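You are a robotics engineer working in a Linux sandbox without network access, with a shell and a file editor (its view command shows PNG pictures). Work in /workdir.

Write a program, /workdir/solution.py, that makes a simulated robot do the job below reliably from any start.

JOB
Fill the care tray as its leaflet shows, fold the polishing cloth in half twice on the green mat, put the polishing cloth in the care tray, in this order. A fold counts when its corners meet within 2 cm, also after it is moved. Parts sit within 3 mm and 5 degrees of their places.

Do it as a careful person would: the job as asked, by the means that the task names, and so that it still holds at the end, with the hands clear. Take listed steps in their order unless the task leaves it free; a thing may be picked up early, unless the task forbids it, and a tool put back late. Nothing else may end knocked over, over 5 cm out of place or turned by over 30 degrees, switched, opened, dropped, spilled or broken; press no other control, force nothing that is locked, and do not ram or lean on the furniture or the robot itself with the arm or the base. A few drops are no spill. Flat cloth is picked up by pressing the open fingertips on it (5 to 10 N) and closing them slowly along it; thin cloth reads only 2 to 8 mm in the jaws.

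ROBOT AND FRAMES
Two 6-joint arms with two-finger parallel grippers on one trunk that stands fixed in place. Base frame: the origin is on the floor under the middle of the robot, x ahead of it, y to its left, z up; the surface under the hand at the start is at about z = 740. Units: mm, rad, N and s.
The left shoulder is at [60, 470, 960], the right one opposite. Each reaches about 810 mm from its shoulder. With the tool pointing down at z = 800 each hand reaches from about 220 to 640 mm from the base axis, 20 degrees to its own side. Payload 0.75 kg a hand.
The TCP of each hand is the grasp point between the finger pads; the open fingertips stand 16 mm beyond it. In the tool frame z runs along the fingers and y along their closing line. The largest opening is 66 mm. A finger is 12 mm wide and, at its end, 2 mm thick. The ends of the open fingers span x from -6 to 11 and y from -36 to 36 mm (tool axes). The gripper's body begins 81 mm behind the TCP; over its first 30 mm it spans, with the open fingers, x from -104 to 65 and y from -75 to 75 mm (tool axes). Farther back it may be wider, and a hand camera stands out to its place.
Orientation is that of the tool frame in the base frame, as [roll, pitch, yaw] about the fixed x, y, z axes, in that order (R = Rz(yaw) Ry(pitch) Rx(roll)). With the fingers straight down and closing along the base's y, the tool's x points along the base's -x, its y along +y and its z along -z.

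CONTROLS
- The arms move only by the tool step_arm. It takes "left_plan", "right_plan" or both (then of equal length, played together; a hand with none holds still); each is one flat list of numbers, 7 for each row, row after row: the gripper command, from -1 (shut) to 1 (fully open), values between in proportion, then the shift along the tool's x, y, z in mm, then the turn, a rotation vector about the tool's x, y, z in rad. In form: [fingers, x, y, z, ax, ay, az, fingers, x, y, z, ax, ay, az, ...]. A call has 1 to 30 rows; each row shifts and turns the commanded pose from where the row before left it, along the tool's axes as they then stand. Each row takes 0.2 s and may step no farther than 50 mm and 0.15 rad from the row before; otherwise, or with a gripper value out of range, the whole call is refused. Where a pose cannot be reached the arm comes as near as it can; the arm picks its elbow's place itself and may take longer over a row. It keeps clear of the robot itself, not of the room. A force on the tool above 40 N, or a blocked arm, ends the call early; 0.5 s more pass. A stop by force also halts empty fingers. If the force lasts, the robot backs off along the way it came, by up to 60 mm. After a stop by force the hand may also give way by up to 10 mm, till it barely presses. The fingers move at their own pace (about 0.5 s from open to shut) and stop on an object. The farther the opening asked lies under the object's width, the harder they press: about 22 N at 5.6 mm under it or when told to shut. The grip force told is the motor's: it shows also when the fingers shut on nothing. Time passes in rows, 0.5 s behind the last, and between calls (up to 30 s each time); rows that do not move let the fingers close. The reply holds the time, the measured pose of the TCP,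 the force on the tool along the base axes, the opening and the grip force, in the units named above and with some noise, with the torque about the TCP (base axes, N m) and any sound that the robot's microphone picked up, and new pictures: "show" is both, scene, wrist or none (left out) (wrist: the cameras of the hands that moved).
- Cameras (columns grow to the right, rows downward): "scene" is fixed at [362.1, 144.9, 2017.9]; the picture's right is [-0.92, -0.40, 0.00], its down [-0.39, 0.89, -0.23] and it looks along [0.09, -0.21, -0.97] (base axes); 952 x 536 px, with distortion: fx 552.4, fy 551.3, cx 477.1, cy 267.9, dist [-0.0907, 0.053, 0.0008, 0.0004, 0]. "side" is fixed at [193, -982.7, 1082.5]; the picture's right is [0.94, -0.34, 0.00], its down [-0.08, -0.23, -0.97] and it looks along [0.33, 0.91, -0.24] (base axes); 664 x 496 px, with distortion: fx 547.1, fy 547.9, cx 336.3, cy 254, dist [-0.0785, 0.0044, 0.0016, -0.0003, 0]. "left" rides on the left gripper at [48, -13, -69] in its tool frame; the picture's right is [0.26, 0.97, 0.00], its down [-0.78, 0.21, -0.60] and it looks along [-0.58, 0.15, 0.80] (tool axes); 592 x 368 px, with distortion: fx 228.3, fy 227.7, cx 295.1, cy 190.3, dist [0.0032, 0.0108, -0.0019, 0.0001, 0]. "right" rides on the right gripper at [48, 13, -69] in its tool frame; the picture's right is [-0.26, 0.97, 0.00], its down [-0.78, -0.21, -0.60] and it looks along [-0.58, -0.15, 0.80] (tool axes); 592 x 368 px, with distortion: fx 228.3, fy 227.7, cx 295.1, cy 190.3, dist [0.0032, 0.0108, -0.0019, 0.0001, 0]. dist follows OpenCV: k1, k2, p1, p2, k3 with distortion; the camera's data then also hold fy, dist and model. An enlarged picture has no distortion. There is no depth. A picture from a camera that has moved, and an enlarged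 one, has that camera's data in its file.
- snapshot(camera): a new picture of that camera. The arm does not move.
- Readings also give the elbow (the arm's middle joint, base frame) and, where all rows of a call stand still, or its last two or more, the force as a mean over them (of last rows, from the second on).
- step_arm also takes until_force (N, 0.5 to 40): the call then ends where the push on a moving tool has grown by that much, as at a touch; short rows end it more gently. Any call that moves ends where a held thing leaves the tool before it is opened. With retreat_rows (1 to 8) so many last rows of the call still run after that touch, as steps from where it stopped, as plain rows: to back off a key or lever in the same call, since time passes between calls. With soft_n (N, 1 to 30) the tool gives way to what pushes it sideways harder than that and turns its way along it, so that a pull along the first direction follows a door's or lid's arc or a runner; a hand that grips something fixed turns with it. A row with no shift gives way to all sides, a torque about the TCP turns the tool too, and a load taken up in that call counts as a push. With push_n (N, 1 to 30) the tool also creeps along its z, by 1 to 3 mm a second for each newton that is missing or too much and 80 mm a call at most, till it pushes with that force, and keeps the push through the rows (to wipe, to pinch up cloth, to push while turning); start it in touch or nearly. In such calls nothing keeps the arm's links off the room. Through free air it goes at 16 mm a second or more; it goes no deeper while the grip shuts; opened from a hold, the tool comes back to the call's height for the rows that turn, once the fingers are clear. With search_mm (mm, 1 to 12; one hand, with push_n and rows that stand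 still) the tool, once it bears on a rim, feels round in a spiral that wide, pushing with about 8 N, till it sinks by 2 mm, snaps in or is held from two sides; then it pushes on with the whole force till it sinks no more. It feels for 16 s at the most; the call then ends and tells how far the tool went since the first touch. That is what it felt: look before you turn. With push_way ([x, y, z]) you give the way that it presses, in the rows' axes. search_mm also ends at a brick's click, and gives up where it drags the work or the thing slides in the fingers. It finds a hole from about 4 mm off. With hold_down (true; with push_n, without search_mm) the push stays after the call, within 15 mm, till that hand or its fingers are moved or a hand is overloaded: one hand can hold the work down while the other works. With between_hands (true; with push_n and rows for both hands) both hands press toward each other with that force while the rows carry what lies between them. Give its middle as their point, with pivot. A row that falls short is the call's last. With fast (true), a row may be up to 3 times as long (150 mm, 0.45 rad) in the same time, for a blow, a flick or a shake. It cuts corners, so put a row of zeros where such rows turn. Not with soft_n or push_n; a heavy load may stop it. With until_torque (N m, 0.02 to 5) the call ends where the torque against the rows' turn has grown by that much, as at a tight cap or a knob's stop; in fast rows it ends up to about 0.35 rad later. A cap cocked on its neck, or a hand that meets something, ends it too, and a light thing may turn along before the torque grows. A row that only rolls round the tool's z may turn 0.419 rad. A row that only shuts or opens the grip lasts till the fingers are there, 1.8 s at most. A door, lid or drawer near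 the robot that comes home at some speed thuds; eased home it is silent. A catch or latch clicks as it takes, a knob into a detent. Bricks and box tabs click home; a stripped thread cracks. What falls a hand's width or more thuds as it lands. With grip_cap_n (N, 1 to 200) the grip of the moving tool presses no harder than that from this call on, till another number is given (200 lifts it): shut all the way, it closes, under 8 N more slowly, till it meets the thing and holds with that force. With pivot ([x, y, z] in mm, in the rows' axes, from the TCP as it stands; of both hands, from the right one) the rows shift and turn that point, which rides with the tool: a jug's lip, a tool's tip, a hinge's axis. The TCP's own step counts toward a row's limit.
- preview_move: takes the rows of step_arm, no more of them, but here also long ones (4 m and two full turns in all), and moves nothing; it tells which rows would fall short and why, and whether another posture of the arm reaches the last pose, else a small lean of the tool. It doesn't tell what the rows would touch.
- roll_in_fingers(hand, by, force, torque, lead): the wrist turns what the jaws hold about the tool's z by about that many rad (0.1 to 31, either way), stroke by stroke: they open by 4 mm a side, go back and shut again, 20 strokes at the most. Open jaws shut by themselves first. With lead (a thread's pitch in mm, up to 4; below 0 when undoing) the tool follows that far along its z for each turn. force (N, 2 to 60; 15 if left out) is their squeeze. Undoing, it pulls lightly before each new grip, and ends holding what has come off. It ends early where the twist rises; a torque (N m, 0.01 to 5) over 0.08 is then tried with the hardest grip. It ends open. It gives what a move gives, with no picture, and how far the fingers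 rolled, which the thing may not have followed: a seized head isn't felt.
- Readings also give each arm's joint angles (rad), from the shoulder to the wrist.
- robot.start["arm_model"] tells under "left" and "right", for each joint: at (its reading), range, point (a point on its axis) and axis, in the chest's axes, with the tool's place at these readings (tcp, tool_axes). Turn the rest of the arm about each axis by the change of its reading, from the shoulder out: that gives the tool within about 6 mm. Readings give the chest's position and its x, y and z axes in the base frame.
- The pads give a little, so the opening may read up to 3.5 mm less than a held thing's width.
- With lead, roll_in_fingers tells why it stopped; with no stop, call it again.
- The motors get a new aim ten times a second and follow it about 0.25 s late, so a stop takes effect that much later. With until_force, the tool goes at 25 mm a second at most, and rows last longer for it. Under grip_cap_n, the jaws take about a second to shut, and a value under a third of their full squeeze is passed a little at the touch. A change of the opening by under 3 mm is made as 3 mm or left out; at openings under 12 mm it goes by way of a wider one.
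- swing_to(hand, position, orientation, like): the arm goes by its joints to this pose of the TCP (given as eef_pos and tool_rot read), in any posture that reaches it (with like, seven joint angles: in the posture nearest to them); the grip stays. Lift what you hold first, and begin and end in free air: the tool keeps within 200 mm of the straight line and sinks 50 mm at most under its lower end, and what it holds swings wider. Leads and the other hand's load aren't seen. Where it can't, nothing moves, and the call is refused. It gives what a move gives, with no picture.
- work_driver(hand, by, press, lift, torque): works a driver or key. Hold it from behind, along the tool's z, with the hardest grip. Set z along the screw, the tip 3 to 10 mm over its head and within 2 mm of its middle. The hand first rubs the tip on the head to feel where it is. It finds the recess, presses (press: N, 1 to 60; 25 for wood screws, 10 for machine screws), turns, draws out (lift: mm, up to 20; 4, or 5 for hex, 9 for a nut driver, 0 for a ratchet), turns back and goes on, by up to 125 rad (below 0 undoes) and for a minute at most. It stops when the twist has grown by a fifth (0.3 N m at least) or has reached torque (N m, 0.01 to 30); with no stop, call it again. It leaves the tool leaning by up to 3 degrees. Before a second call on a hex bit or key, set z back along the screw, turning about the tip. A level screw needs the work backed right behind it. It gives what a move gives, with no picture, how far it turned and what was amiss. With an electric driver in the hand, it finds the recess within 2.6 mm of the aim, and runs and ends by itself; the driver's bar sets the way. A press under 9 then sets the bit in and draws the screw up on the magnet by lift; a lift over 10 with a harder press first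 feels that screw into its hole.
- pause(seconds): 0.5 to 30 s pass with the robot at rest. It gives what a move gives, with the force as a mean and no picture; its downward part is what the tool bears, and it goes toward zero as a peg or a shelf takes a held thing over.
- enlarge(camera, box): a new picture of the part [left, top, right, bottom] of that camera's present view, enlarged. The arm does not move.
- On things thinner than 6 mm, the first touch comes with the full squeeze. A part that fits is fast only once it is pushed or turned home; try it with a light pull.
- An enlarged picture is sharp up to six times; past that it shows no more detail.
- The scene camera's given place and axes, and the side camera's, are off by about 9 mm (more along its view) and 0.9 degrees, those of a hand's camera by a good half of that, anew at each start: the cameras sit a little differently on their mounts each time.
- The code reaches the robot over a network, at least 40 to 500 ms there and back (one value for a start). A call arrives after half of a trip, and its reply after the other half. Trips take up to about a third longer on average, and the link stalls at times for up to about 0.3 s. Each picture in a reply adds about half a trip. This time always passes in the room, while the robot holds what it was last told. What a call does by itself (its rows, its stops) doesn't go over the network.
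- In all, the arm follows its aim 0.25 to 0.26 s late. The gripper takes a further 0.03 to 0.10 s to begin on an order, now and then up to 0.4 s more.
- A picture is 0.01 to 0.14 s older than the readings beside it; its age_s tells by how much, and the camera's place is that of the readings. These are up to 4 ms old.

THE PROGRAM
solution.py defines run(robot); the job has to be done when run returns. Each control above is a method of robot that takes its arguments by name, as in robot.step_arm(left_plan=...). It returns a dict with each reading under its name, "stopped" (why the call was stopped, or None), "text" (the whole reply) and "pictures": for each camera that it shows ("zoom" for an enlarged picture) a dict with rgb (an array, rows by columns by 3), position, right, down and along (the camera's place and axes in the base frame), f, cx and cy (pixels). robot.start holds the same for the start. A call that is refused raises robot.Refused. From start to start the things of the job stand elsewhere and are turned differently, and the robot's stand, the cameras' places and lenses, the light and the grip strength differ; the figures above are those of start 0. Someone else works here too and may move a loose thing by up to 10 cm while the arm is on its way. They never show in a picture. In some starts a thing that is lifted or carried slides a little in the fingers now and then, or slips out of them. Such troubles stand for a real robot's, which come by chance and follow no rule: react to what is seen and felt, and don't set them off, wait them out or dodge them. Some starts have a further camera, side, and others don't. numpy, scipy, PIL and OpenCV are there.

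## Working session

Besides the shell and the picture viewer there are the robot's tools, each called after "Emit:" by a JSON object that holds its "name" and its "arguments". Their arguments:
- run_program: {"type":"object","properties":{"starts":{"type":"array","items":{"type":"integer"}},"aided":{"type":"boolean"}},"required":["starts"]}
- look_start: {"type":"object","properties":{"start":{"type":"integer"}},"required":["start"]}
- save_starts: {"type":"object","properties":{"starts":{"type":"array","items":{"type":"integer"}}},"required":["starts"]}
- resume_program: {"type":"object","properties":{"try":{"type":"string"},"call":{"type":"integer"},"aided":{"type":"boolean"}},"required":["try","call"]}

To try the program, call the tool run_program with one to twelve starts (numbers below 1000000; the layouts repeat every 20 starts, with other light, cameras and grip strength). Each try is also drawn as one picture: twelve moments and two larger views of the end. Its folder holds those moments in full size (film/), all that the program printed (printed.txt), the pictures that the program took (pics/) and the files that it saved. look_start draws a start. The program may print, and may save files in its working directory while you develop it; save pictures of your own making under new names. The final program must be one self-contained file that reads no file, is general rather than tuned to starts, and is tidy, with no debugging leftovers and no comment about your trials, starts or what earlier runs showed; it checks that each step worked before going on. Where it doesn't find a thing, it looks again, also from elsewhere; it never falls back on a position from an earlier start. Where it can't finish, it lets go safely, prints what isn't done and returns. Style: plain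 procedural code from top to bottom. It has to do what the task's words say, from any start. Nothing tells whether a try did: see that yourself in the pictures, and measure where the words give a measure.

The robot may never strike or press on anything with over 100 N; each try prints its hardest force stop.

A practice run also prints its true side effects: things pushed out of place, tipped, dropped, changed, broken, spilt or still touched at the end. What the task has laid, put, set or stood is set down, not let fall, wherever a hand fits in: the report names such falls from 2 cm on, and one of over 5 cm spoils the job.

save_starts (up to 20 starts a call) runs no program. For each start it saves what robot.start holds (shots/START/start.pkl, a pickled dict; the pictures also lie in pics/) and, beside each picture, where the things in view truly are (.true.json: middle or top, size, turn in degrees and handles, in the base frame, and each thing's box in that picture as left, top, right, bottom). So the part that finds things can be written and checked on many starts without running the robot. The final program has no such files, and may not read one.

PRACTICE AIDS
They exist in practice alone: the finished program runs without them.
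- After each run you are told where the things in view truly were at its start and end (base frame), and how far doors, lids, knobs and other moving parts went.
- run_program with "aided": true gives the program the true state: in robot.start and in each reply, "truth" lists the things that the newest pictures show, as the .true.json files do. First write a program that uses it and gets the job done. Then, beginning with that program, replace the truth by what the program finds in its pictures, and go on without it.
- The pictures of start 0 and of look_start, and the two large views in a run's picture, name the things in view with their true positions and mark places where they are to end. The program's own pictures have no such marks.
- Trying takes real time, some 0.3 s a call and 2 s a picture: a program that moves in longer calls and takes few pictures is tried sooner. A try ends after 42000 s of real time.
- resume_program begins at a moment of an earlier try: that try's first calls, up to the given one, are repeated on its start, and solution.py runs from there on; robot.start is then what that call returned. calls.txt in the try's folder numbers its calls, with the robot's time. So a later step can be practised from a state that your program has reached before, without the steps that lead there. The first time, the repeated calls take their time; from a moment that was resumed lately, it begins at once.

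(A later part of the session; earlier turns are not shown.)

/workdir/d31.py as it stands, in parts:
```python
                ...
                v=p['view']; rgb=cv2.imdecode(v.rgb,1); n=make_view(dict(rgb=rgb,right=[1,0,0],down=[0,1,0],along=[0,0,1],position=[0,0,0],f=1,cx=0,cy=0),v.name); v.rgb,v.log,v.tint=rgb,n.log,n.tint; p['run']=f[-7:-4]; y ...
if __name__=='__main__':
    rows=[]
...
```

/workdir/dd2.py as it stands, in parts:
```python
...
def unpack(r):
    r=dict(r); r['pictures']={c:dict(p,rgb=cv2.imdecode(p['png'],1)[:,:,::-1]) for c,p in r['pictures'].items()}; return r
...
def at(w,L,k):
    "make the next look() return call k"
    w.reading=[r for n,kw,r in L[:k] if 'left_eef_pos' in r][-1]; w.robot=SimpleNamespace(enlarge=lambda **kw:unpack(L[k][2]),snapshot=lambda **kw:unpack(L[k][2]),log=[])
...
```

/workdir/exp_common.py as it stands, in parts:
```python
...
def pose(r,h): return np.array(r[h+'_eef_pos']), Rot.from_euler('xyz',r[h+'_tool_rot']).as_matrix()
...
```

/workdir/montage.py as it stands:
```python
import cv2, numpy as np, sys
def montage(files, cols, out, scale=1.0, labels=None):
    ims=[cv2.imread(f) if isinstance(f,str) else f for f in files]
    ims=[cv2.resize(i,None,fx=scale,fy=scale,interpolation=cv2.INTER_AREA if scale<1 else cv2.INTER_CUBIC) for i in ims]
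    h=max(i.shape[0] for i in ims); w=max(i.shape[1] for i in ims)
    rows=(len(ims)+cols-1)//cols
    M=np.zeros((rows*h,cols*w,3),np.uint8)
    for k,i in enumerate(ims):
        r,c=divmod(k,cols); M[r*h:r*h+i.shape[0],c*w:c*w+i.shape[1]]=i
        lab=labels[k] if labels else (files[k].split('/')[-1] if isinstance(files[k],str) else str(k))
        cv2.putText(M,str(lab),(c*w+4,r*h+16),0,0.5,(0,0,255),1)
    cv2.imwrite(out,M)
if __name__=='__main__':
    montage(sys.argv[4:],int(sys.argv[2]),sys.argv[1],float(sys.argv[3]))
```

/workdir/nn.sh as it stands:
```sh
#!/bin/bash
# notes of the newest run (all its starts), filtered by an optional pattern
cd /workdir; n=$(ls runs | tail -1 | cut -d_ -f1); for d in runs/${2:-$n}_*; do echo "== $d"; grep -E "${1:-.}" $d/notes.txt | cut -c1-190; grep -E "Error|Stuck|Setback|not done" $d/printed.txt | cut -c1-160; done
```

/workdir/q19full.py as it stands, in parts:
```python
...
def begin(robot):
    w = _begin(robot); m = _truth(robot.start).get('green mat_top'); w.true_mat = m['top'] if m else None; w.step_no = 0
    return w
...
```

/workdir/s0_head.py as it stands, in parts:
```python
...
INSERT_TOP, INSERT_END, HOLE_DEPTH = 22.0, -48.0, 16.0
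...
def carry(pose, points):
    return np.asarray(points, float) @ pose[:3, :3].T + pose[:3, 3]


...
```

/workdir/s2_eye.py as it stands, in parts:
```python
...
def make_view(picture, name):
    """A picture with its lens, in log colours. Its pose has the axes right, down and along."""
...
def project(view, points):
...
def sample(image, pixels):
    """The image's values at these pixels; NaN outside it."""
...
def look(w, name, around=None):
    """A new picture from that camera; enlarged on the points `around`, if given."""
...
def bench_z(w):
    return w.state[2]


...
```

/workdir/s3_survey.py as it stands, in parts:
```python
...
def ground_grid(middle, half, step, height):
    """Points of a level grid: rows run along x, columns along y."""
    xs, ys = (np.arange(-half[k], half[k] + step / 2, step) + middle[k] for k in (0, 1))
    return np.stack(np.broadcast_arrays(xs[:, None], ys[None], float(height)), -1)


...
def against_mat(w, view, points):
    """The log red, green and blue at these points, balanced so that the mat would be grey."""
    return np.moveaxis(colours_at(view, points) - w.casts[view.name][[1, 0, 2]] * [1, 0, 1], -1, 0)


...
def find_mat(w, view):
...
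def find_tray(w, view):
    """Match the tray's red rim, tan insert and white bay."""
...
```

Emit:
{"name": "run_program", "arguments": {"starts": [202,203,205,206,207,208,209,210,211,212,213,214], "aided": true}}

```text
start 202: the program ran to its end; ended at 395 s after 177 calls; force stops 0; side effects: none; picture: runs/090_start202/film.png
truly, at the start (base frame, mm): polish tin middle [659.0, 257.0, 758.0], turned -84.0 degrees; oil bottle middle [431.0, 317.0, 784.0], turned -110.0 degrees; wax brush middle [576.0, 201.0, 781.0], turned 81.0 degrees; beech touch up pen middle [500.0, 220.0, 792.0], turned -90.0 degrees; white touch up pen middle [500.0, 300.0, 792.0], turned -90.0 degrees; beech filler stick middle [585.0, 294.0, 770.0], turned -67.0 degrees; white filler stick middle [360.0, 213.0, 770.0], turned 85.0 degrees; polishing cloth middle [479.0, -26.0, 745.0], its own corners [[321.0, 93.0, 743.0], [353.0, -183.0, 743.0], [636.0, -136.0, 743.0], [608.0, 118.0, 743.0]], 94% lying open; green mat top [470.0, -15.0, 742.0], turned -90.0 degrees; care tray top [526.0, -320.0, 744.0], turned -90.0 degrees; care tray middle [470.0, -320.0, 755.0], turned -90.0 degrees
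truly, at the end (base frame, mm): polish tin middle [659.0, 257.0, 758.0], turned -84.0 degrees; oil bottle middle [431.0, 317.0, 784.0], turned -110.0 degrees; wax brush middle [576.0, 201.0, 781.0], turned 81.0 degrees; beech touch up pen middle [500.0, 220.0, 792.0], turned -90.0 degrees; white touch up pen middle [500.0, 300.0, 792.0], turned -90.0 degrees; beech filler stick middle [585.0, 294.0, 770.0], turned -67.0 degrees; white filler stick middle [360.0, 213.0, 770.0], turned 85.0 degrees; polishing cloth middle [524.0, -343.0, 749.0], its own corners [[589.0, -408.0, 753.0], [572.0, -418.0, 745.0], [581.0, -419.0, 746.0], [585.0, -416.0, 751.0]], 26% lying open; green mat top [470.0, -15.0, 742.0], turned -90.0 degrees; care tray top [526.0, -320.0, 744.0], turned -90.0 degrees; riser side middle [365.0, -630.0, 780.0], turned 90.0 degrees; riser divider middle [435.0, -630.0, 780.0], turned 90.0 degrees; riser side middle [505.0, -630.0, 780.0], turned 90.0 degrees; care tray middle [470.0, -320.0, 755.0], turned -90.0 degrees; small drawer box middle [570.0, 580.0, 762.0], turned -90.0 degrees
Trying again: the right hand did not get the cloth.
cpu 10.9

start 203: the program ran to its end; ended at 308 s after 146 calls; force stops 0; side effects: none; picture: runs/090_start203/film.png
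truly, at the start (base frame, mm): polish tin middle [368.0, 330.0, 758.0], turned -145.0 degrees; oil bottle middle [591.0, 291.0, 784.0], turned 178.0 degrees; wax brush middle [396.0, 414.0, 781.0], turned 82.0 degrees; beech touch up pen middle [500.0, 270.0, 792.0], turned -90.0 degrees; white touch up pen middle [500.0, 350.0, 792.0], turned -90.0 degrees; beech filler stick middle [426.0, 256.0, 770.0], turned -60.0 degrees; white filler stick middle [314.0, 255.0, 770.0], turned 44.0 degrees; polishing cloth middle [479.0, 44.0, 744.0], its own corners [[339.0, 185.0, 743.0], [331.0, -93.0, 743.0], [618.0, -88.0, 743.0], [627.0, 168.0, 743.0]], 94% lying open; green mat top [470.0, 35.0, 742.0], turned -90.0 degrees; care tray top [526.0, -270.0, 744.0], turned -90.0 degrees; care tray middle [470.0, -270.0, 755.0], turned -90.0 degrees
truly, at the end (base frame, mm): polish tin middle [368.0, 330.0, 758.0], turned -145.0 degrees; oil bottle middle [591.0, 291.0, 784.0], turned 178.0 degrees; wax brush middle [396.0, 414.0, 781.0], turned 82.0 degrees; beech touch up pen middle [500.0, 270.0, 792.0], turned -90.0 degrees; white touch up pen middle [500.0, 350.0, 792.0], turned -90.0 degrees; beech filler stick middle [426.0, 256.0, 770.0], turned -60.0 degrees; white filler stick middle [314.0, 255.0, 770.0], turned 44.0 degrees; polishing cloth middle [516.0, -285.0, 749.0], its own corners [[583.0, -348.0, 754.0], [581.0, -355.0, 745.0], [579.0, -356.0, 746.0], [584.0, -353.0, 752.0]], 26% lying open; green mat top [470.0, 35.0, 742.0], turned -90.0 degrees; care tray top [526.0, -270.0, 744.0], turned -90.0 degrees; riser side middle [365.0, -580.0, 780.0], turned 90.0 degrees; riser divider middle [435.0, -580.0, 780.0], turned 90.0 degrees; riser side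 middle [505.0, -580.0, 780.0], turned 90.0 degrees; small drawer box middle [570.0, 630.0, 762.0], turned -90.0 degrees; care tray middle [470.0, -270.0, 755.0], turned -90.0 degrees
cpu 10.4

start 205: the program ran to its end; ended at 276 s after 134 calls; force stops 0; side effects: none; picture: runs/090_start205/film.png
truly, at the start (base frame, mm): polish tin middle [612.0, 318.0, 758.0], turned -7.0 degrees; oil bottle middle [294.0, 393.0, 784.0], turned -30.0 degrees; wax brush middle [376.0, 254.0, 781.0], turned -67.0 degrees; beech touch up pen middle [450.0, 220.0, 792.0], turned -90.0 degrees; white touch up pen middle [450.0, 300.0, 792.0], turned -90.0 degrees; beech filler stick middle [528.0, 281.0, 770.0], turned -44.0 degrees; white filler stick middle [427.0, 367.0, 770.0], turned -178.0 degrees; polishing cloth middle [425.0, -5.0, 744.0], its own corners [[283.0, 133.0, 743.0], [280.0, -144.0, 743.0], [566.0, -134.0, 743.0], [571.0, 121.0, 743.0]], 93% lying open; green mat top [420.0, -15.0, 742.0], turned -90.0 degrees; care tray top [476.0, -320.0, 744.0], turned -90.0 degrees; care tray middle [420.0, -320.0, 755.0], turned -90.0 degrees
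truly, at the end (base frame, mm): polish tin middle [612.0, 318.0, 758.0], turned -7.0 degrees; oil bottle middle [294.0, 393.0, 784.0], turned -30.0 degrees; wax brush middle [376.0, 254.0, 781.0], turned -67.0 degrees; beech touch up pen middle [450.0, 220.0, 792.0], turned -90.0 degrees; white touch up pen middle [450.0, 300.0, 792.0], turned -90.0 degrees; beech filler stick middle [528.0, 281.0, 770.0], turned -44.0 degrees; white filler stick middle [427.0, 367.0, 770.0], turned -178.0 degrees; polishing cloth middle [472.0, -336.0, 748.0], its own corners [[542.0, -398.0, 751.0], [541.0, -396.0, 745.0], [539.0, -405.0, 747.0], [540.0, -404.0, 749.0]], 27% lying open; green mat top [420.0, -15.0, 742.0], turned -90.0 degrees; care tray top [476.0, -320.0, 744.0], turned -90.0 degrees; riser side middle [315.0, -630.0, 780.0], turned 90.0 degrees; riser divider middle [385.0, -630.0, 780.0], turned 90.0 degrees; riser side middle [455.0, -630.0, 780.0], turned 90.0 degrees; small drawer box middle [520.0, 580.0, 762.0], turned -90.0 degrees; care tray middle [420.0, -320.0, 755.0], turned -90.0 degrees; riser back middle [615.0, -710.0, 780.0], turned -90.0 degrees
cpu 9.3

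start 206: the program ran to its end; ended at 15 s after 14 calls; force stops 0; side effects: none; picture: runs/090_start206/film.png
truly, at the start (base frame, mm): polish tin middle [363.0, 207.0, 758.0], turned -30.0 degrees; oil bottle middle [640.0, 254.0, 784.0], turned -147.0 degrees; wax brush middle [442.0, 289.0, 781.0], turned -5.0 degrees; beech touch up pen middle [500.0, 220.0, 792.0], turned -90.0 degrees; white touch up pen middle [500.0, 300.0, 792.0], turned -90.0 degrees; beech filler stick middle [389.0, 284.0, 770.0], turned 134.0 degrees; white filler stick middle [299.0, 235.0, 770.0], turned 4.0 degrees; polishing cloth middle [462.0, 0.0, 744.0], its own corners [[311.0, 129.0, 743.0], [326.0, -149.0, 743.0], [612.0, -120.0, 743.0], [600.0, 136.0, 743.0]], 94% lying open; green mat top [470.0, -15.0, 742.0], turned -90.0 degrees; care tray top [526.0, -320.0, 744.0], turned -90.0 degrees; care tray middle [470.0, -320.0, 755.0], turned -90.0 degrees
truly, at the end (base frame, mm): polish tin middle [363.0, 207.0, 758.0], turned -30.0 degrees; oil bottle middle [640.0, 254.0, 784.0], turned -147.0 degrees; wax brush middle [442.0, 289.0, 781.0], turned -5.0 degrees; beech touch up pen middle [500.0, 220.0, 792.0], turned -90.0 degrees; white touch up pen middle [500.0, 300.0, 792.0], turned -90.0 degrees; beech filler stick middle [389.0, 284.0, 770.0], turned 134.0 degrees; white filler stick middle [299.0, 235.0, 770.0], turned 4.0 degrees; polishing cloth middle [462.0, 0.0, 744.0], its own corners [[311.0, 129.0, 743.0], [326.0, -149.0, 743.0], [612.0, -120.0, 743.0], [600.0, 136.0, 743.0]], 94% lying open; green mat top [470.0, -15.0, 742.0], turned -90.0 degrees; care tray top [526.0, -320.0, 744.0], turned -90.0 degrees; riser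 side middle [365.0, -630.0, 780.0], turned 90.0 degrees
Traceback (most recent call last):
  File "solution.py", line 1971, in run
    try: _run(lg)
         ~~~~^^^^
  File "solution.py", line 1939, in run
    w = begin(robot); persist(w, survey)
                      ~~~~~~~^^^^^^^^^^^
  File "solution.py", line 1892, in persist
    _persist(w, step, *arguments, **kw); w.step_no += 1; _save(w, f'step{w.step_no}')
    ~~~~~~~~^^^^^^^^^^^^^^^^^^^^^^^^^^^
  File "solution.py", line 1852, in persist
    return step(w, *arguments)
  File "solution.py", line 802, in survey
    raise Stuck(f"the {thing} was not found")
<run_path>.Stuck: the care tray was not found
cpu 2.2

start 207: the program ran to its end; ended at 327 s after 155 calls; force stops 0; side effects: none; picture: runs/090_start207/film.png
truly, at the start (base frame, mm): polish tin middle [297.0, 352.0, 758.0], turned -122.0 degrees; oil bottle middle [494.0, 353.0, 784.0], turned -66.0 degrees; wax brush middle [674.0, 273.0, 781.0], turned -173.0 degrees; beech touch up pen middle [450.0, 270.0, 792.0], turned -90.0 degrees; white touch up pen middle [450.0, 350.0, 792.0], turned -90.0 degrees; beech filler stick middle [375.0, 408.0, 770.0], turned 78.0 degrees; white filler stick middle [296.0, 229.0, 770.0], turned 102.0 degrees; polishing cloth middle [425.0, 51.0, 744.0], its own corners [[266.0, 169.0, 743.0], [299.0, -107.0, 743.0], [582.0, -59.0, 743.0], [553.0, 196.0, 743.0]], 94% lying open; green mat top [420.0, 35.0, 742.0], turned -90.0 degrees; care tray top [476.0, -270.0, 744.0], turned -90.0 degrees; care tray middle [420.0, -270.0, 755.0], turned -90.0 degrees; small drawer box middle [520.0, 630.0, 762.0], turned -90.0 degrees; care kit leaflet middle [772.0, -83.0, 873.0], turned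 -79.0 degrees
truly, at the end (base frame, mm): polish tin middle [297.0, 352.0, 758.0], turned -122.0 degrees; oil bottle middle [494.0, 353.0, 784.0], turned -66.0 degrees; wax brush middle [674.0, 273.0, 781.0], turned -173.0 degrees; beech touch up pen middle [450.0, 270.0, 792.0], turned -90.0 degrees; white touch up pen middle [450.0, 350.0, 792.0], turned -90.0 degrees; beech filler stick middle [375.0, 408.0, 770.0], turned 78.0 degrees; white filler stick middle [296.0, 229.0, 770.0], turned 102.0 degrees; polishing cloth middle [472.0, -284.0, 748.0], its own corners [[542.0, -359.0, 747.0], [544.0, -326.0, 745.0], [540.0, -334.0, 747.0], [544.0, -363.0, 746.0]], 28% lying open; green mat top [420.0, 35.0, 742.0], turned -90.0 degrees; care tray top [476.0, -270.0, 744.0], turned -90.0 degrees; riser side middle [315.0, -580.0, 780.0], turned 90.0 degrees; riser divider middle [385.0, -580.0, 780.0], turned 90.0 degrees; riser side middle [455.0, -580.0, 780.0], turned 90.0 degrees; small drawer box middle [520.0, 630.0, 762.0], turned -90.0 degrees; care tray middle [420.0, -270.0, 755.0], turned -90.0 degrees; riser back middle [615.0, -660.0, 780.0], turned -90.0 degrees
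cpu 10.6

start 208: the program ran to its end; ended at 408 s after 177 calls; force stops 1, the hardest at 40 N; side effects: none; picture: runs/090_start208/film.png
truly, at the start (base frame, mm): polish tin middle [384.0, 371.0, 758.0], turned 94.0 degrees; oil bottle middle [541.0, 319.0, 784.0], turned -16.0 degrees; wax brush middle [461.0, 475.0, 781.0], turned 172.0 degrees; beech touch up pen middle [500.0, 320.0, 792.0], turned -90.0 degrees; white touch up pen middle [500.0, 400.0, 792.0], turned -90.0 degrees; beech filler stick middle [667.0, 292.0, 770.0], turned 77.0 degrees; white filler stick middle [645.0, 460.0, 770.0], turned -85.0 degrees; polishing cloth middle [481.0, 89.0, 744.0], its own corners [[327.0, 214.0, 743.0], [349.0, -63.0, 743.0], [634.0, -27.0, 743.0], [615.0, 228.0, 743.0]], 94% lying open; green mat top [470.0, 85.0, 742.0], turned -90.0 degrees; care tray top [526.0, -220.0, 744.0], turned -90.0 degrees; small drawer box middle [570.0, 680.0, 762.0], turned -90.0 degrees; care tray middle [470.0, -220.0, 755.0], turned -90.0 degrees
truly, at the end (base frame, mm): polish tin middle [384.0, 371.0, 758.0], turned 94.0 degrees; oil bottle middle [541.0, 319.0, 784.0], turned -16.0 degrees; wax brush middle [461.0, 475.0, 781.0], turned 172.0 degrees; beech touch up pen middle [500.0, 320.0, 792.0], turned -90.0 degrees; white touch up pen middle [500.0, 400.0, 792.0], turned -90.0 degrees; beech filler stick middle [667.0, 292.0, 770.0], turned 77.0 degrees; white filler stick middle [645.0, 460.0, 770.0], turned -85.0 degrees; polishing cloth middle [525.0, -238.0, 749.0], its own corners [[590.0, -305.0, 753.0], [581.0, -314.0, 745.0], [584.0, -316.0, 747.0], [586.0, -311.0, 751.0]], 26% lying open; green mat top [470.0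, 85.0, 742.0], turned -90.0 degrees; care tray top [526.0, -220.0, 744.0], turned -90.0 degrees; riser side middle [365.0, -530.0, 780.0], turned 90.0 degrees; riser divider middle [435.0, -530.0, 780.0], turned 90.0 degrees; riser side middle [505.0, -530.0, 780.0], turned 90.0 degrees; small drawer box middle [570.0, 680.0, 762.0], turned -90.0 degrees
Trying again: the right hand did not get the cloth.
Trying again: the right hand did not get the cloth.
cpu 11.6

start 209: the program ran to its end; ended at 342 s after 162 calls; force stops 0; side effects: none; picture: runs/090_start209/film.png
truly, at the start (base frame, mm): polish tin middle [462.0, 392.0, 758.0], turned 62.0 degrees; oil bottle middle [323.0, 239.0, 784.0], turned -144.0 degrees; wax brush middle [681.0, 169.0, 781.0], turned -97.0 degrees; beech touch up pen middle [500.0, 220.0, 792.0], turned -90.0 degrees; white touch up pen middle [500.0, 300.0, 792.0], turned -90.0 degrees; beech filler stick middle [340.0, 292.0, 770.0], turned 137.0 degrees; white filler stick middle [430.0, 268.0, 770.0], turned -160.0 degrees; polishing cloth middle [475.0, -32.0, 744.0], its own corners [[315.0, 85.0, 743.0], [351.0, -191.0, 743.0], [633.0, -140.0, 743.0], [602.0, 114.0, 743.0]], 94% lying open; green mat top [470.0, -15.0, 742.0], turned -90.0 degrees; care tray top [526.0, -320.0, 744.0], turned -90.0 degrees; care tray middle [470.0, -320.0, 755.0], turned -90.0 degrees; small drawer box middle [570.0, 580.0, 762.0], turned -90.0 degrees
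truly, at the end (base frame, mm): polish tin middle [462.0, 392.0, 758.0], turned 62.0 degrees; oil bottle middle [323.0, 239.0, 784.0], turned -144.0 degrees; wax brush middle [681.0, 169.0, 781.0], turned -97.0 degrees; beech touch up pen middle [500.0, 220.0, 792.0], turned -90.0 degrees; white touch up pen middle [500.0, 300.0, 792.0], turned -90.0 degrees; beech filler stick middle [340.0, 292.0, 770.0], turned 137.0 degrees; white filler stick middle [430.0, 268.0, 770.0], turned -160.0 degrees; polishing cloth middle [525.0, -349.0, 752.0], its own corners [[584.0, -416.0, 748.0], [583.0, -409.0, 745.0], [590.0, -409.0, 745.0], [573.0, -419.0, 745.0]], 24% lying open; green mat top [470.0, -15.0, 742.0], turned -90.0 degrees; care tray top [526.0, -320.0, 744.0], turned -90.0 degrees; riser side middle [365.0, -630.0, 780.0], turned 90.0 degrees; riser divider middle [435.0, -630.0, 780.0], turned 90.0 degrees; riser side middle [505.0, -630.0, 780.0], turned 90.0 degrees; care tray middle [470.0, -320.0, 755.0], turned -90.0 degrees; small drawer box middle [570.0, 580.0, 762.0], turned -90.0 degrees
cpu 11.0

start 210: the program ran to its end; ended at 100 s after 53 calls; force stops 0; side effects: none; picture: runs/090_start210/film.png
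truly, at the start (base frame, mm): polish tin middle [328.0, 380.0, 758.0], turned -175.0 degrees; oil bottle middle [584.0, 407.0, 784.0], turned 143.0 degrees; wax brush middle [694.0, 265.0, 781.0], turned 14.0 degrees; beech touch up pen middle [500.0, 270.0, 792.0], turned -90.0 degrees; white touch up pen middle [500.0, 350.0, 792.0], turned -90.0 degrees; beech filler stick middle [383.0, 291.0, 770.0], turned -90.0 degrees; white filler stick middle [324.0, 458.0, 770.0], turned 32.0 degrees; polishing cloth middle [482.0, 60.0, 744.0], its own corners [[338.0, 196.0, 743.0], [339.0, -82.0, 743.0], [625.0, -67.0, 743.0], [626.0, 188.0, 743.0]], 95% lying open; green mat top [470.0, 35.0, 742.0], turned -90.0 degrees; care tray top [526.0, -270.0, 744.0], turned -90.0 degrees; care tray middle [470.0, -270.0, 755.0], turned -90.0 degrees; small drawer box middle [570.0, 630.0, 762.0], turned -90.0 degrees
truly, at the end (base frame, mm): polish tin middle [328.0, 380.0, 758.0], turned -175.0 degrees; oil bottle middle [584.0, 407.0, 784.0], turned 143.0 degrees; wax brush middle [694.0, 265.0, 781.0], turned 14.0 degrees; beech touch up pen middle [500.0, 270.0, 792.0], turned -90.0 degrees; white touch up pen middle [500.0, 350.0, 792.0], turned -90.0 degrees; beech filler stick middle [383.0, 291.0, 770.0], turned -90.0 degrees; white filler stick middle [324.0, 458.0, 770.0], turned 32.0 degrees; polishing cloth middle [482.0, 60.0, 744.0], its own corners [[338.0, 196.0, 743.0], [339.0, -82.0, 743.0], [625.0, -67.0, 743.0], [626.0, 188.0, 743.0]], 95% lying open; green mat top [470.0, 35.0, 742.0], turned -90.0 degrees; care tray top [526.0, -270.0, 744.0], turned -90.0 degrees; riser side middle [365.0, -580.0, 780.0], turned 90.0 degrees; riser divider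 middle [435.0, -580.0, 780.0], turned 90.0 degrees; riser side middle [505.0, -580.0, 780.0], turned 90.0 degrees; small drawer box middle [570.0, 630.0, 762.0], turned -90.0 degrees; care tray middle [470.0, -270.0, 755.0], turned -90.0 degrees
Traceback (most recent call last):
  File "solution.py", line 1971, in run
    try: _run(lg)
         ~~~~^^^^
  File "solution.py", line 1941, in run
    persist(w, change_cloth, fold_first, "flat", "folded once")
    ~~~~~~~^^^^^^^^^^^^^^^^^^^^^^^^^^^^^^^^^^^^^^^^^^^^^^^^^^^^
  File "solution.py", line 1892, in persist
    _persist(w, step, *arguments, **kw); w.step_no += 1; _save(w, f'step{w.step_no}')
    ~~~~~~~~^^^^^^^^^^^^^^^^^^^^^^^^^^^
  File "solution.py", line 1852, in persist
    return step(w, *arguments)
  File "solution.py", line 1834, in change_cloth
    work(w, corners, points)
    ~~~~^^^^^^^^^^^^^^^^^^^^
  File "solution.py", line 1730, in fold_first
    ways = plan_first_fold(w, corners)
  File "solution.py", line 1724, in plan_first_fold
    raise Stuck("the cloth is out of reach")
<run_path>.Stuck: the cloth is out of reach
cpu 6.9

start 211: the program ran to its end; ended at 371 s after 162 calls; force stops 0; side effects: none; picture: runs/090_start211/film.png
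truly, at the start (base frame, mm): polish tin middle [316.0, 386.0, 758.0], turned 70.0 degrees; oil bottle middle [511.0, 368.0, 784.0], turned 174.0 degrees; wax brush middle [648.0, 268.0, 781.0], turned -154.0 degrees; beech touch up pen middle [500.0, 220.0, 792.0], turned -90.0 degrees; white touch up pen middle [500.0, 300.0, 792.0], turned -90.0 degrees; beech filler stick middle [367.0, 216.0, 770.0], turned 123.0 degrees; white filler stick middle [295.0, 227.0, 770.0], turned -24.0 degrees; polishing cloth middle [469.0, -30.0, 744.0], its own corners [[319.0, 100.0, 743.0], [332.0, -177.0, 743.0], [617.0, -151.0, 743.0], [608.0, 105.0, 743.0]], 94% lying open; green mat top [470.0, -15.0, 742.0], turned -90.0 degrees; care tray top [526.0, -320.0, 744.0], turned -90.0 degrees; care tray middle [470.0, -320.0, 755.0], turned -90.0 degrees; small drawer box middle [570.0, 580.0, 762.0], turned -90.0 degrees
truly, at the end (base frame, mm): polish tin middle [316.0, 386.0, 758.0], turned 70.0 degrees; oil bottle middle [511.0, 368.0, 784.0], turned 174.0 degrees; wax brush middle [648.0, 268.0, 781.0], turned -154.0 degrees; beech touch up pen middle [500.0, 220.0, 792.0], turned -90.0 degrees; white touch up pen middle [500.0, 300.0, 792.0], turned -90.0 degrees; beech filler stick middle [367.0, 216.0, 770.0], turned 123.0 degrees; white filler stick middle [295.0, 227.0, 770.0], turned -24.0 degrees; polishing cloth middle [523.0, -344.0, 749.0], its own corners [[585.0, -417.0, 760.0], [574.0, -412.0, 745.0], [581.0, -413.0, 747.0], [582.0, -419.0, 761.0]], 25% lying open; green mat top [470.0, -15.0, 742.0], turned -90.0 degrees; care tray top [526.0, -320.0, 744.0], turned -90.0 degrees; riser side middle [365.0, -630.0, 780.0], turned 90.0 degrees;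 riser divider middle [435.0, -630.0, 780.0], turned 90.0 degrees; riser side middle [505.0, -630.0, 780.0], turned 90.0 degrees; care tray middle [470.0, -320.0, 755.0], turned -90.0 degrees; small drawer box middle [570.0, 580.0, 762.0], turned -90.0 degrees
cpu 11.0

start 212: the program ran to its end; ended at 277 s after 135 calls; force stops 0; side effects: none; picture: runs/090_start212/film.png
truly, at the start (base frame, mm): polish tin middle [421.0, 244.0, 758.0], turned 155.0 degrees; oil bottle middle [331.0, 229.0, 784.0], turned -67.0 degrees; wax brush middle [479.0, 377.0, 781.0], turned -111.0 degrees; beech touch up pen middle [500.0, 220.0, 792.0], turned -90.0 degrees; white touch up pen middle [500.0, 300.0, 792.0], turned -90.0 degrees; beech filler stick middle [665.0, 277.0, 770.0], turned -81.0 degrees; white filler stick middle [698.0, 192.0, 770.0], turned -148.0 degrees; polishing cloth middle [475.0, -19.0, 744.0], its own corners [[323.0, 108.0, 743.0], [340.0, -169.0, 743.0], [626.0, -137.0, 743.0], [611.0, 118.0, 743.0]], 94% lying open; green mat top [470.0, -15.0, 742.0], turned -90.0 degrees; care tray top [526.0, -320.0, 744.0], turned -90.0 degrees; care tray middle [470.0, -320.0, 755.0], turned -90.0 degrees
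truly, at the end (base frame, mm): polish tin middle [421.0, 244.0, 758.0], turned 155.0 degrees; oil bottle middle [331.0, 229.0, 784.0], turned -67.0 degrees; wax brush middle [479.0, 377.0, 781.0], turned -111.0 degrees; beech touch up pen middle [500.0, 220.0, 792.0], turned -90.0 degrees; white touch up pen middle [500.0, 300.0, 792.0], turned -90.0 degrees; beech filler stick middle [665.0, 277.0, 770.0], turned -81.0 degrees; white filler stick middle [698.0, 192.0, 770.0], turned -148.0 degrees; polishing cloth middle [529.0, -335.0, 748.0], its own corners [[595.0, -398.0, 751.0], [595.0, -403.0, 745.0], [593.0, -407.0, 747.0], [594.0, -403.0, 749.0]], 26% lying open; green mat top [470.0, -15.0, 742.0], turned -90.0 degrees; care tray top [526.0, -320.0, 744.0], turned -90.0 degrees; riser side middle [365.0, -630.0, 780.0], turned 90.0 degrees; riser divider middle [435.0, -630.0, 780.0], turned 90.0 degrees; riser side middle [505.0, -630.0, 780.0], turned 90.0 degrees; care tray middle [470.0, -320.0, 755.0], turned -90.0 degrees; small drawer box middle [570.0, 580.0, 762.0], turned -90.0 degrees
cpu 9.8

start 213: the program ran to its end; ended at 342 s after 161 calls; force stops 0; side effects: none; picture: runs/090_start213/film.png
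truly, at the start (base frame, mm): polish tin middle [644.0, 268.0, 758.0], turned -165.0 degrees; oil bottle middle [691.0, 182.0, 784.0], turned -3.0 degrees; wax brush middle [467.0, 283.0, 781.0], turned -112.0 degrees; beech touch up pen middle [550.0, 220.0, 792.0], turned -90.0 degrees; white touch up pen middle [550.0, 300.0, 792.0], turned -90.0 degrees; beech filler stick middle [400.0, 352.0, 770.0], turned -49.0 degrees; white filler stick middle [613.0, 350.0, 770.0], turned -53.0 degrees; polishing cloth middle [528.0, -30.0, 744.0], its own corners [[375.0, 96.0, 743.0], [394.0, -181.0, 743.0], [679.0, -148.0, 743.0], [664.0, 108.0, 743.0]], 94% lying open; green mat top [520.0, -15.0, 742.0], turned -90.0 degrees; care tray top [576.0, -320.0, 744.0], turned -90.0 degrees; small drawer box middle [620.0, 580.0, 762.0], turned -90.0 degrees; care tray middle [520.0, -320.0, 755.0], turned -90.0 degrees
truly, at the end (base frame, mm): polish tin middle [644.0, 268.0, 758.0], turned -165.0 degrees; oil bottle middle [691.0, 182.0, 784.0], turned -3.0 degrees; wax brush middle [467.0, 283.0, 781.0], turned -112.0 degrees; beech touch up pen middle [550.0, 220.0, 792.0], turned -90.0 degrees; white touch up pen middle [550.0, 300.0, 792.0], turned -90.0 degrees; beech filler stick middle [400.0, 352.0, 770.0], turned -49.0 degrees; white filler stick middle [613.0, 350.0, 770.0], turned -53.0 degrees; polishing cloth middle [551.0, -255.0, 751.0], its own corners [[650.0, -371.0, 748.0], [579.0, -109.0, 744.0], [578.0, -112.0, 743.0], [648.0, -373.0, 746.0]], 47% lying open; green mat top [520.0, -15.0, 742.0], turned -90.0 degrees; care tray top [576.0, -320.0, 744.0], turned -90.0 degrees; riser side middle [415.0, -630.0, 780.0], turned 90.0 degrees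; riser divider middle [485.0, -630.0, 780.0], turned 90.0 degrees; riser side middle [555.0, -630.0, 780.0], turned 90.0 degrees; care tray middle [520.0, -320.0, 755.0], turned -90.0 degrees; small drawer box middle [620.0, 580.0, 762.0], turned -90.0 degrees
Traceback (most recent call last):
  File "solution.py", line 1971, in run
    try: _run(lg)
         ~~~~^^^^
  File "solution.py", line 1944, in run
    persist(w, change_cloth, stow_cloth, "folded twice", "in the tray")
    ~~~~~~~^^^^^^^^^^^^^^^^^^^^^^^^^^^^^^^^^^^^^^^^^^^^^^^^^^^^^^^^^^^^
  File "solution.py", line 1892, in persist
    _persist(w, step, *arguments, **kw); w.step_no += 1; _save(w, f'step{w.step_no}')
    ~~~~~~~~^^^^^^^^^^^^^^^^^^^^^^^^^^^
  File "solution.py", line 1852, in persist
    return step(w, *arguments)
  File "solution.py", line 1843, in change_cloth
    raise Stuck(f"the cloth is {shape} instead of {after}")
<run_path>.Stuck: the cloth is folded once instead of in the tray
cpu 10.7

start 214: the program ran to its end; ended at 122 s after 53 calls; force stops 0; side effects: none; picture: runs/090_start214/film.png
truly, at the start (base frame, mm): polish tin middle [573.0, 430.0, 758.0], turned -13.0 degrees; oil bottle middle [645.0, 304.0, 784.0], turned -62.0 degrees; wax brush middle [319.0, 343.0, 781.0], turned 25.0 degrees; beech touch up pen middle [500.0, 270.0, 792.0], turned -90.0 degrees; white touch up pen middle [500.0, 350.0, 792.0], turned -90.0 degrees; beech filler stick middle [429.0, 344.0, 770.0], turned -62.0 degrees; white filler stick middle [434.0, 264.0, 770.0], turned -61.0 degrees; polishing cloth middle [485.0, 64.0, 744.0], its own corners [[332.0, 191.0, 743.0], [351.0, -87.0, 743.0], [636.0, -53.0, 743.0], [621.0, 202.0, 743.0]], 94% lying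 open; green mat top [470.0, 35.0, 742.0], turned -90.0 degrees; care tray top [526.0, -270.0, 744.0], turned -90.0 degrees; care tray middle [470.0, -270.0, 755.0], turned -90.0 degrees
truly, at the end (base frame, mm): polish tin middle [573.0, 430.0, 758.0], turned -13.0 degrees; oil bottle middle [645.0, 304.0, 784.0], turned -62.0 degrees; wax brush middle [319.0, 343.0, 781.0], turned 25.0 degrees; beech touch up pen middle [500.0, 270.0, 792.0], turned -90.0 degrees; white touch up pen middle [500.0, 350.0, 792.0], turned -90.0 degrees; beech filler stick middle [429.0, 344.0, 770.0], turned -62.0 degrees; white filler stick middle [434.0, 264.0, 770.0], turned -61.0 degrees; polishing cloth middle [485.0, 64.0, 744.0], its own corners [[332.0, 191.0, 743.0], [351.0, -87.0, 743.0], [636.0, -53.0, 743.0], [621.0, 202.0, 743.0]], 94% lying open; green mat top [470.0, 35.0, 742.0], turned -90.0 degrees; care tray top [526.0, -270.0, 744.0], turned -90.0 degrees; riser side middle [365.0, -580.0, 780.0], turned 90.0 degrees; riser divider middle [435.0, -580.0, 780.0], turned 90.0 degrees; riser side middle [505.0, -580.0, 780.0], turned 90.0 degrees; small drawer box middle [570.0, 630.0, 762.0], turned -90.0 degrees; care tray middle [470.0, -270.0, 755.0], turned -90.0 degrees
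Traceback (most recent call last):
  File "solution.py", line 1971, in run
    try: _run(lg)
         ~~~~^^^^
  File "solution.py", line 1941, in run
    persist(w, change_cloth, fold_first, "flat", "folded once")
    ~~~~~~~^^^^^^^^^^^^^^^^^^^^^^^^^^^^^^^^^^^^^^^^^^^^^^^^^^^^
  File "solution.py", line 1892, in persist
    _persist(w, step, *arguments, **kw); w.step_no += 1; _save(w, f'step{w.step_no}')
    ~~~~~~~~^^^^^^^^^^^^^^^^^^^^^^^^^^^
  File "solution.py", line 1852, in persist
    return step(w, *arguments)
  File "solution.py", line 1834, in change_cloth
    work(w, corners, points)
    ~~~~^^^^^^^^^^^^^^^^^^^^
  File "solution.py", line 1730, in fold_first
    ways = plan_first_fold(w, corners)
  File "solution.py", line 1724, in plan_first_fold
    raise Stuck("the cloth is out of reach")
<run_path>.Stuck: the cloth is out of reach
cpu 6.7
```

```bash
cd /workdir && cat > ss.sh <<'E'
#!/bin/bash
# cloth summary incl. closing details
cd /workdir; ./nn.sh 'FOLD|fold 2:|closed|weak|shut [0-9]|swept|lifted|BAY|!! [0-9]|SETBACK|overhang' $1 | grep -v "raise\|run_path" | sed -E 's/ top [0-9.]+//; s/from FR: //; s/ length [0-9]+//; s/!! [0-9]+ stopped in row ([0-9]+).*left the tool.*/STOP\1/; s/swept \[(.*)\] \[(.*)\] (.*)/sw[\1|\2]/; s/(FOLD1) gaps ([0-9]+ [0-9]+).*/F1 \2/; s/, /,/g; s/  +/ /g; s/fold 2: (.).* lean ([0-9]+) tilt (.*) pull (.*)/\1(\2,\3,\4)/; s/carry: lean ([0-9]+).0 overhang/carry\1 oh/; s/closed /c/; s/shut /s/; s/lifted /l/; s/SETBACK .*/SETBACK/; s/worst //' | tr '\n' ' ' | sed -E 's/== runs\/[0-9]+_start/\n/g; s/ (FOLD2 [0-9]|carry)/\n      \1/g; s/  +/ /g'; echo
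E
chmod +x ss.sh; ./ss.sh 090; grep -h "plan" runs/090_start21[04]/notes.txt
```

```text
202 c2.3 9 weak 2.3 9.2 s1.9 28 c2.7 9 weak 2.7 8.8 s2.3 27 F1 2 2 l(0,24,30) sw[32.8 38.6|1.1 2.9] c6.1 4 weak 6.1 4.2 s4.2 33 l2.7 33 F1 19 5
 FOLD2 22 NR [-2,-6,0] NL [-13,12,5] FL [-2,1,5] FOLD2 sq1 12 NR [-4,-1,-1] NL [-5,9,6] FL [-2,1,4] FOLD2 sq2 9 NR [-3,-1,-1] NL [-3,3,7] FL [-1,-1,4]
 carry0 oh 8.6 sw[29.1 37.5|2. 5.3] c9.1 32 s9.1 32 SETBACK
 carry0 oh 0.0 STOP17 sw[33.8 40.5|2.2 4.8] c7.2 12 weak 7.2 11.8 s6.8 20 l6.5 20 BAY 21 NR [-9,1,-1] NL [8,11,7] FL [4,3,5] 
203 c10.4 2 weak 2.6 9.1 s2.1 27 c9.9 2 weak 2.3 10.8 s2.1 27 F1 3 3 l(6,6,30) sw[30.9 35.4|1.5 2.6] c4.7 32 s4.4 32 l4.4 32 F1 2 3
 FOLD2 14 NR [0,-3,-2] NL [1,8,7] FL [2,1,4] FOLD2 sq1 13 NR [1,-1,-2] NL [-3,1,10] FL [1,-1,7]
 carry0 oh -1.2 STOP14 sw[29.2 37.3|1.3 4.2] c8.6 10 weak 8.6 9.1 s7.8 14 l7.8 14 BAY 12 NR [2,1,-1] NL [4,8,8] FL [5,3,6] 
205 c9.4 2 weak 2.5 8.9 s2.2 21 STOP8 c13.0 0 s2.2 25 F1 2 3 l(0,18,30) sw[23. 30.3|1.1 3. ] c7.6 8 weak 7.2 6.8 s6.8 10 l6.8 10 F1 2 2
 FOLD2 12 NR [1,1,-2] NL [-2,7,8] FL [-1,2,4]
 carry0 oh -0.9 STOP16 sw[34.6 37.9|3. 4.3] c3.6 24 s3.6 24 l3.6 23 BAY 9 NR [2,9,-2] NL [3,7,4] FL [1,1,2] 
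206 
207 STOP13 c9.9 1 weak 2.4 10.0 s2.0 27 STOP9 c10.5 2 weak 2.4 7.6 s2.0 28 F1 2 2 l(0,18,0) sw[36.4 39.4|2.6 3.6] c3.1 32 s3.1 32 l3.1 31
 FOLD2 22 NR [-1,-4,-2] NL [-16,-5,8] FL [-11,-18,6] FOLD2 sq1 23 NR [-2,-3,-1] NL [-2,-11,11] FL [-4,-22,4] FOLD2 sq2 29 NR [-2,-3,-1] NL [-8,-24,6] FL [-6,-28,0]
 carry0 oh 19.5 STOP14 sw[25.6 31.2|4.2 6.5] c6.1 26 s6.3 26 l5.4 24 BAY 37 NR [4,8,-2] NL [2,-25,0] FL [4,-29,-1] 
208 c2.6 11 weak 2.6 10.5 s2.2 29 c2.6 9 weak 2.6 8.9 s2.2 24 F1 1 3 l(0,0,30) sw[30.9 36. |1.5 3.1] c5.3 29 s5.3 29 l5.3 29 F1 3 2
 FOLD2 18 NR [-1,-1,-2] NL [-5,10,12] FL [-3,4,4] FOLD2 sq1 15 NR [-3,0,-2] NL [-5,2,13] FL [-2,0,5]
 carry0 oh 2.3 STOP18 sw[29.1 39.1|1.9 6. ] c10.9 29 s10.9 30 SETBACK
 carry0 oh -3.5 sw[24.3 33.1|1.6 4.9] c9.4 28 s9.4 28 SETBACK
 carry0 oh -2.1 !! 164 stopped in row 14 (right hand): the force on the tool passed its limit at 40 N (the readings are from after th STOP7 sw[34.5 38.1|2.5 3.9] c3.8 30 s3.8 29 l3.8 29 BAY 15 NR [-3,2,-2] NL [6,11,6] FL [2,5,4] 
209 c12.2 0 s2.2 23 c10.3 3 weak 2.4 8.5 s2.2 20 F1 2 3 l(0,12,60) sw[33.9 36.8|1.3 2.2] c3.0 23 s3.0 23 l3.0 23 F1 3 5
 FOLD2 18 NR [-1,-6,-1] NL [-16,2,5] FL [-10,-12,6] FOLD2 sq1 16 NR [-7,-4,-2] NL [-1,-5,6] FL [-3,-15,5] FOLD2 sq2 22 NR [-6,-2,-2] NL [-6,-13,6] FL [-7,-21,4]
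 carry0 oh 14.7 sw[35.8 43.1|1.7 5.1] c8.1 5 weak 8.1 5.8 s7.3 11 l7.3 11 BAY 20 NR [-7,0,0] NL [-6,-7,3] FL [-17,-10,0] 
210 
211 STOP13 c8.8 2 s2.2 16 c11.2 2 s2.2 24 F1 2 2 l(0,18,60) sw[32.1 38.7|1.6 3.8] c7.0 14 weak 7.0 13.9 s6.8 12 l6.3 10 F1 7 6
 FOLD2 14 NR [-1,-6,0] NL [-8,1,8] FL [-9,-10,4] FOLD2 sq1 18 NR [-1,-5,-1] NL [0,-8,10] FL [-4,-17,3] FOLD2 sq2 20 NR [-1,-4,-1] NL [-4,-13,10] FL [-5,-19,3]
 carry0 oh 6.8 sw[31.2 36.7|2.2 4.2] c5.8 5 weak 5.8 5.4 s4.6 24 l4.5 24 BAY 19 NR [-7,1,-2] NL [4,-4,13] FL [1,-6,14] 
212 c2.8 6 weak 2.8 6.1 s2.5 17 c2.2 21 s2.2 21 F1 2 4 l(0,18,60) sw[23.5 30.8|0.7 2.5] c7.5 5 weak 7.2 4.8 s5.8 17 l5.8 18 F1 3 4
 FOLD2 12 NR [1,-3,-2] NL [-1,4,7] FL [-1,-1,4]
 carry0 oh -1.2 sw[33.9 37.7|4.6 6. ] c4.0 21 s4.0 21 l4.0 21 BAY 10 NR [2,4,-2] NL [2,9,4] FL [1,4,2] 
213 STOP13 c12.5 0 s1.9 23 STOP8 c8.2 3 s2.2 18 F1 2 3 l(0,12,90) sw[26.3 33.7|1.5 3.5] c7.7 5 weak 7.0 4.1 s4.5 23 l4.5 23 F1 11 14
 FOLD2 19 NR [-4,-12,-1] NL [-7,4,9] FL [-6,-13,7] FOLD2 sq1 21 NR [-8,-5,-2] NL [-3,-4,11] FL [-4,-19,7] FOLD2 sq2 32 NR [-6,-1,-1] NL [5,-19,8] FL [4,-31,3]
 carry0 oh 0.0 STOP17 sw[35.4 37.8|5.3 6.3] c2.6 23 s2.6 23 l2.6 23 BAY 273 NR [1,3,1] NL [73,-259,5] FL [71,-261,3] 
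214 
   plan [-6.56 10.    0.  ] 18.0 [inf, 0]
   plan [-6.56 20.    0.  ] 18.0 [inf, 0]
   plan [-6.56  0.    0.  ] 24.0 [inf, 8]
   plan [ -6.56 -10.     0.  ] 21.0 [inf, 8]
   plan [ -6.56 -20.     0.  ] 21.0 [inf, 8]
   plan [-6.22 10.    0.  ] 27.0 [inf, 0]
   plan [-6.22 20.    0.  ] 21.0 [inf, 0]
   plan [-6.22  0.    0.  ] 24.0 [inf, 8]
   plan [ -6.22 -10.     0.  ] 24.0 [inf, 8]
   plan [ -6.22 -20.     0.  ] 30.0 [inf, 8]grep: runs/090_start206/notes.txt: No such file or directory
```

```bash
cd /workdir; cat > d46.py <<'E'
from dd2 import *
def load(run,starts=None):
    out=[]
    for f in sorted(glob.glob(f'runs/{run}_start*/corn.pkl')):
        s=f.split('start')[1][:3]
        for e in pickle.load(open(f,'rb')):
            rgb=cv2.imdecode(e['png'],1); p=dict(rgb=rgb,position=e['pose'][:3,3],right=e['pose'][:3,0],down=e['pose'][:3,1],along=e['pose'][:3,2],f=e['focal'][0],fy=e['focal'][1],cx=e['centre'][0],cy=e['centre'][1])
            v=make_view(p,'right'); v.pose=e['pose']; v.hidden=np.unpackbits(e['hidden'])[:rgb.shape[0]*rgb.shape[1]].reshape(rgb.shape[:2])>0
            out.append(SimpleNamespace(s=s,v=v,**e))
    return out
if __name__=='__main__':
    ims=[]
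    for e in load(sys.argv[1]):
        if e.kind!=sys.argv[2] or str(e.tag) not in sys.argv[3]: continue
        g=carry(e.corner,ground_grid((-24,14),(36,26),.25,5)); im=np.nan_to_num(sample(e.v.rgb,project(e.v,g)))[::-1,::-1]
        m=np.median(im[150:,:100].mean(-1)); im=np.clip((im-m)*1.8+140,0,255).astype(np.uint8)[...,::-1].copy()
        eye=carry(np.linalg.inv(e.corner),e.pose[:3,3])
        for c,col in zip(e.C,[(0,0,255),(255,0,0),(255,255,0),(255,0,255)]):
            q=eye+(c-eye)*(5-eye[2])/(c[2]-eye[2]); cv2.circle(im,(int((40-q[1])*4),int((12-q[0])*4)),3,col,1)
        cv2.putText(im,f"{e.s} {e.tag}",(30,14),0,.45,(255,255,255),1); ims.append(im)
    print(eye); montage(ims,6,'v/a.png')
E
python3 d46.py 090 y90 01
```

```text
[-34.35 -39.14 119.81]
```

View /workdir/v/a.png

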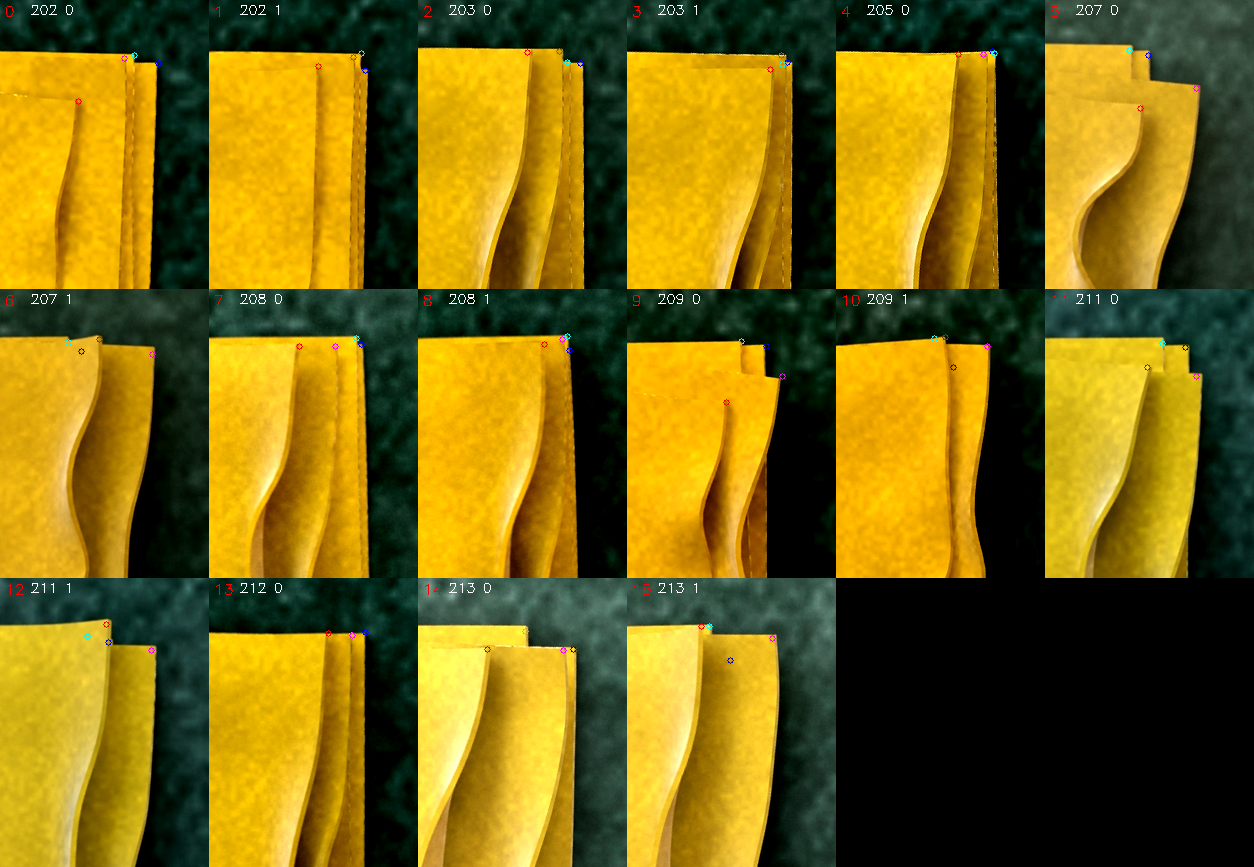

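```bash
cd /workdir && cat > d47.py <<'E'
from dd2 import *
L=pickle.load(open('runs/090_start206/log.pkl','rb')); print([(k,n,kw.get('camera')) for k,(n,kw,r) in enumerate(L)])
w=begin(SimpleNamespace(start=unpack(L[0][2])))
at(w,L,2); v=look(w,'scene'); print(find_mat(w,v),w.state[:4],w.casts)
at(w,L,3); v=look(w,'scene')
grid = ground_grid((480, -250), (450, 650), 4, bench_z(w) + INSERT_TOP)
red, green, blue = np.nan_to_num(against_mat(w, v, grid))
seen = np.stack([red - green > 0.4, (red - blue > 0.32) & (red - green < 0.43) & (green - blue < 0.4),
                     (np.abs(red - blue - 0.1) < 0.16) & (green > np.median(green[green > 0]) + 0.5)], -1).astype(np.uint8)*255
at(w,L,4); w.log=[]
_f=follow_tray
def follow_tray(w,d): print('guess',w.state[4:7]); r=_f(w,d); print(r,w.state[4:7]); return r
print(find_tray(w,v))
ims=[cv2.resize(v.rgb[...,::-1],(640,360)),cv2.resize(seen[::-1,::-1,::-1],(640,360))]
if L[4][0]=='enlarge': ims.append(cv2.resize(unpack(L[4][2])['pictures']['zoom']['rgb'][...,::-1],(640,360)))
montage(ims,2,'v/a.png')
E
python3 d47.py
```

```text
[(0, 'start', None), (1, 'step_arm', None), (2, 'snapshot', 'scene'), (3, 'snapshot', 'scene'), (4, 'enlarge', 'scene'), (5, 'step_arm', None), (6, 'snapshot', 'scene'), (7, 'enlarge', 'scene'), (8, 'step_arm', None), (9, 'snapshot', 'scene'), (10, 'enlarge', 'scene'), (11, 'step_arm', None), (12, 'snapshot', 'scene'), (13, 'enlarge', 'scene'), (14, 'step_arm', None)]
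True [467.97 -26.55 740.39  -0.01] {'scene': array([ 2.81, -0.22, -0.05], dtype=float32)}
False
```

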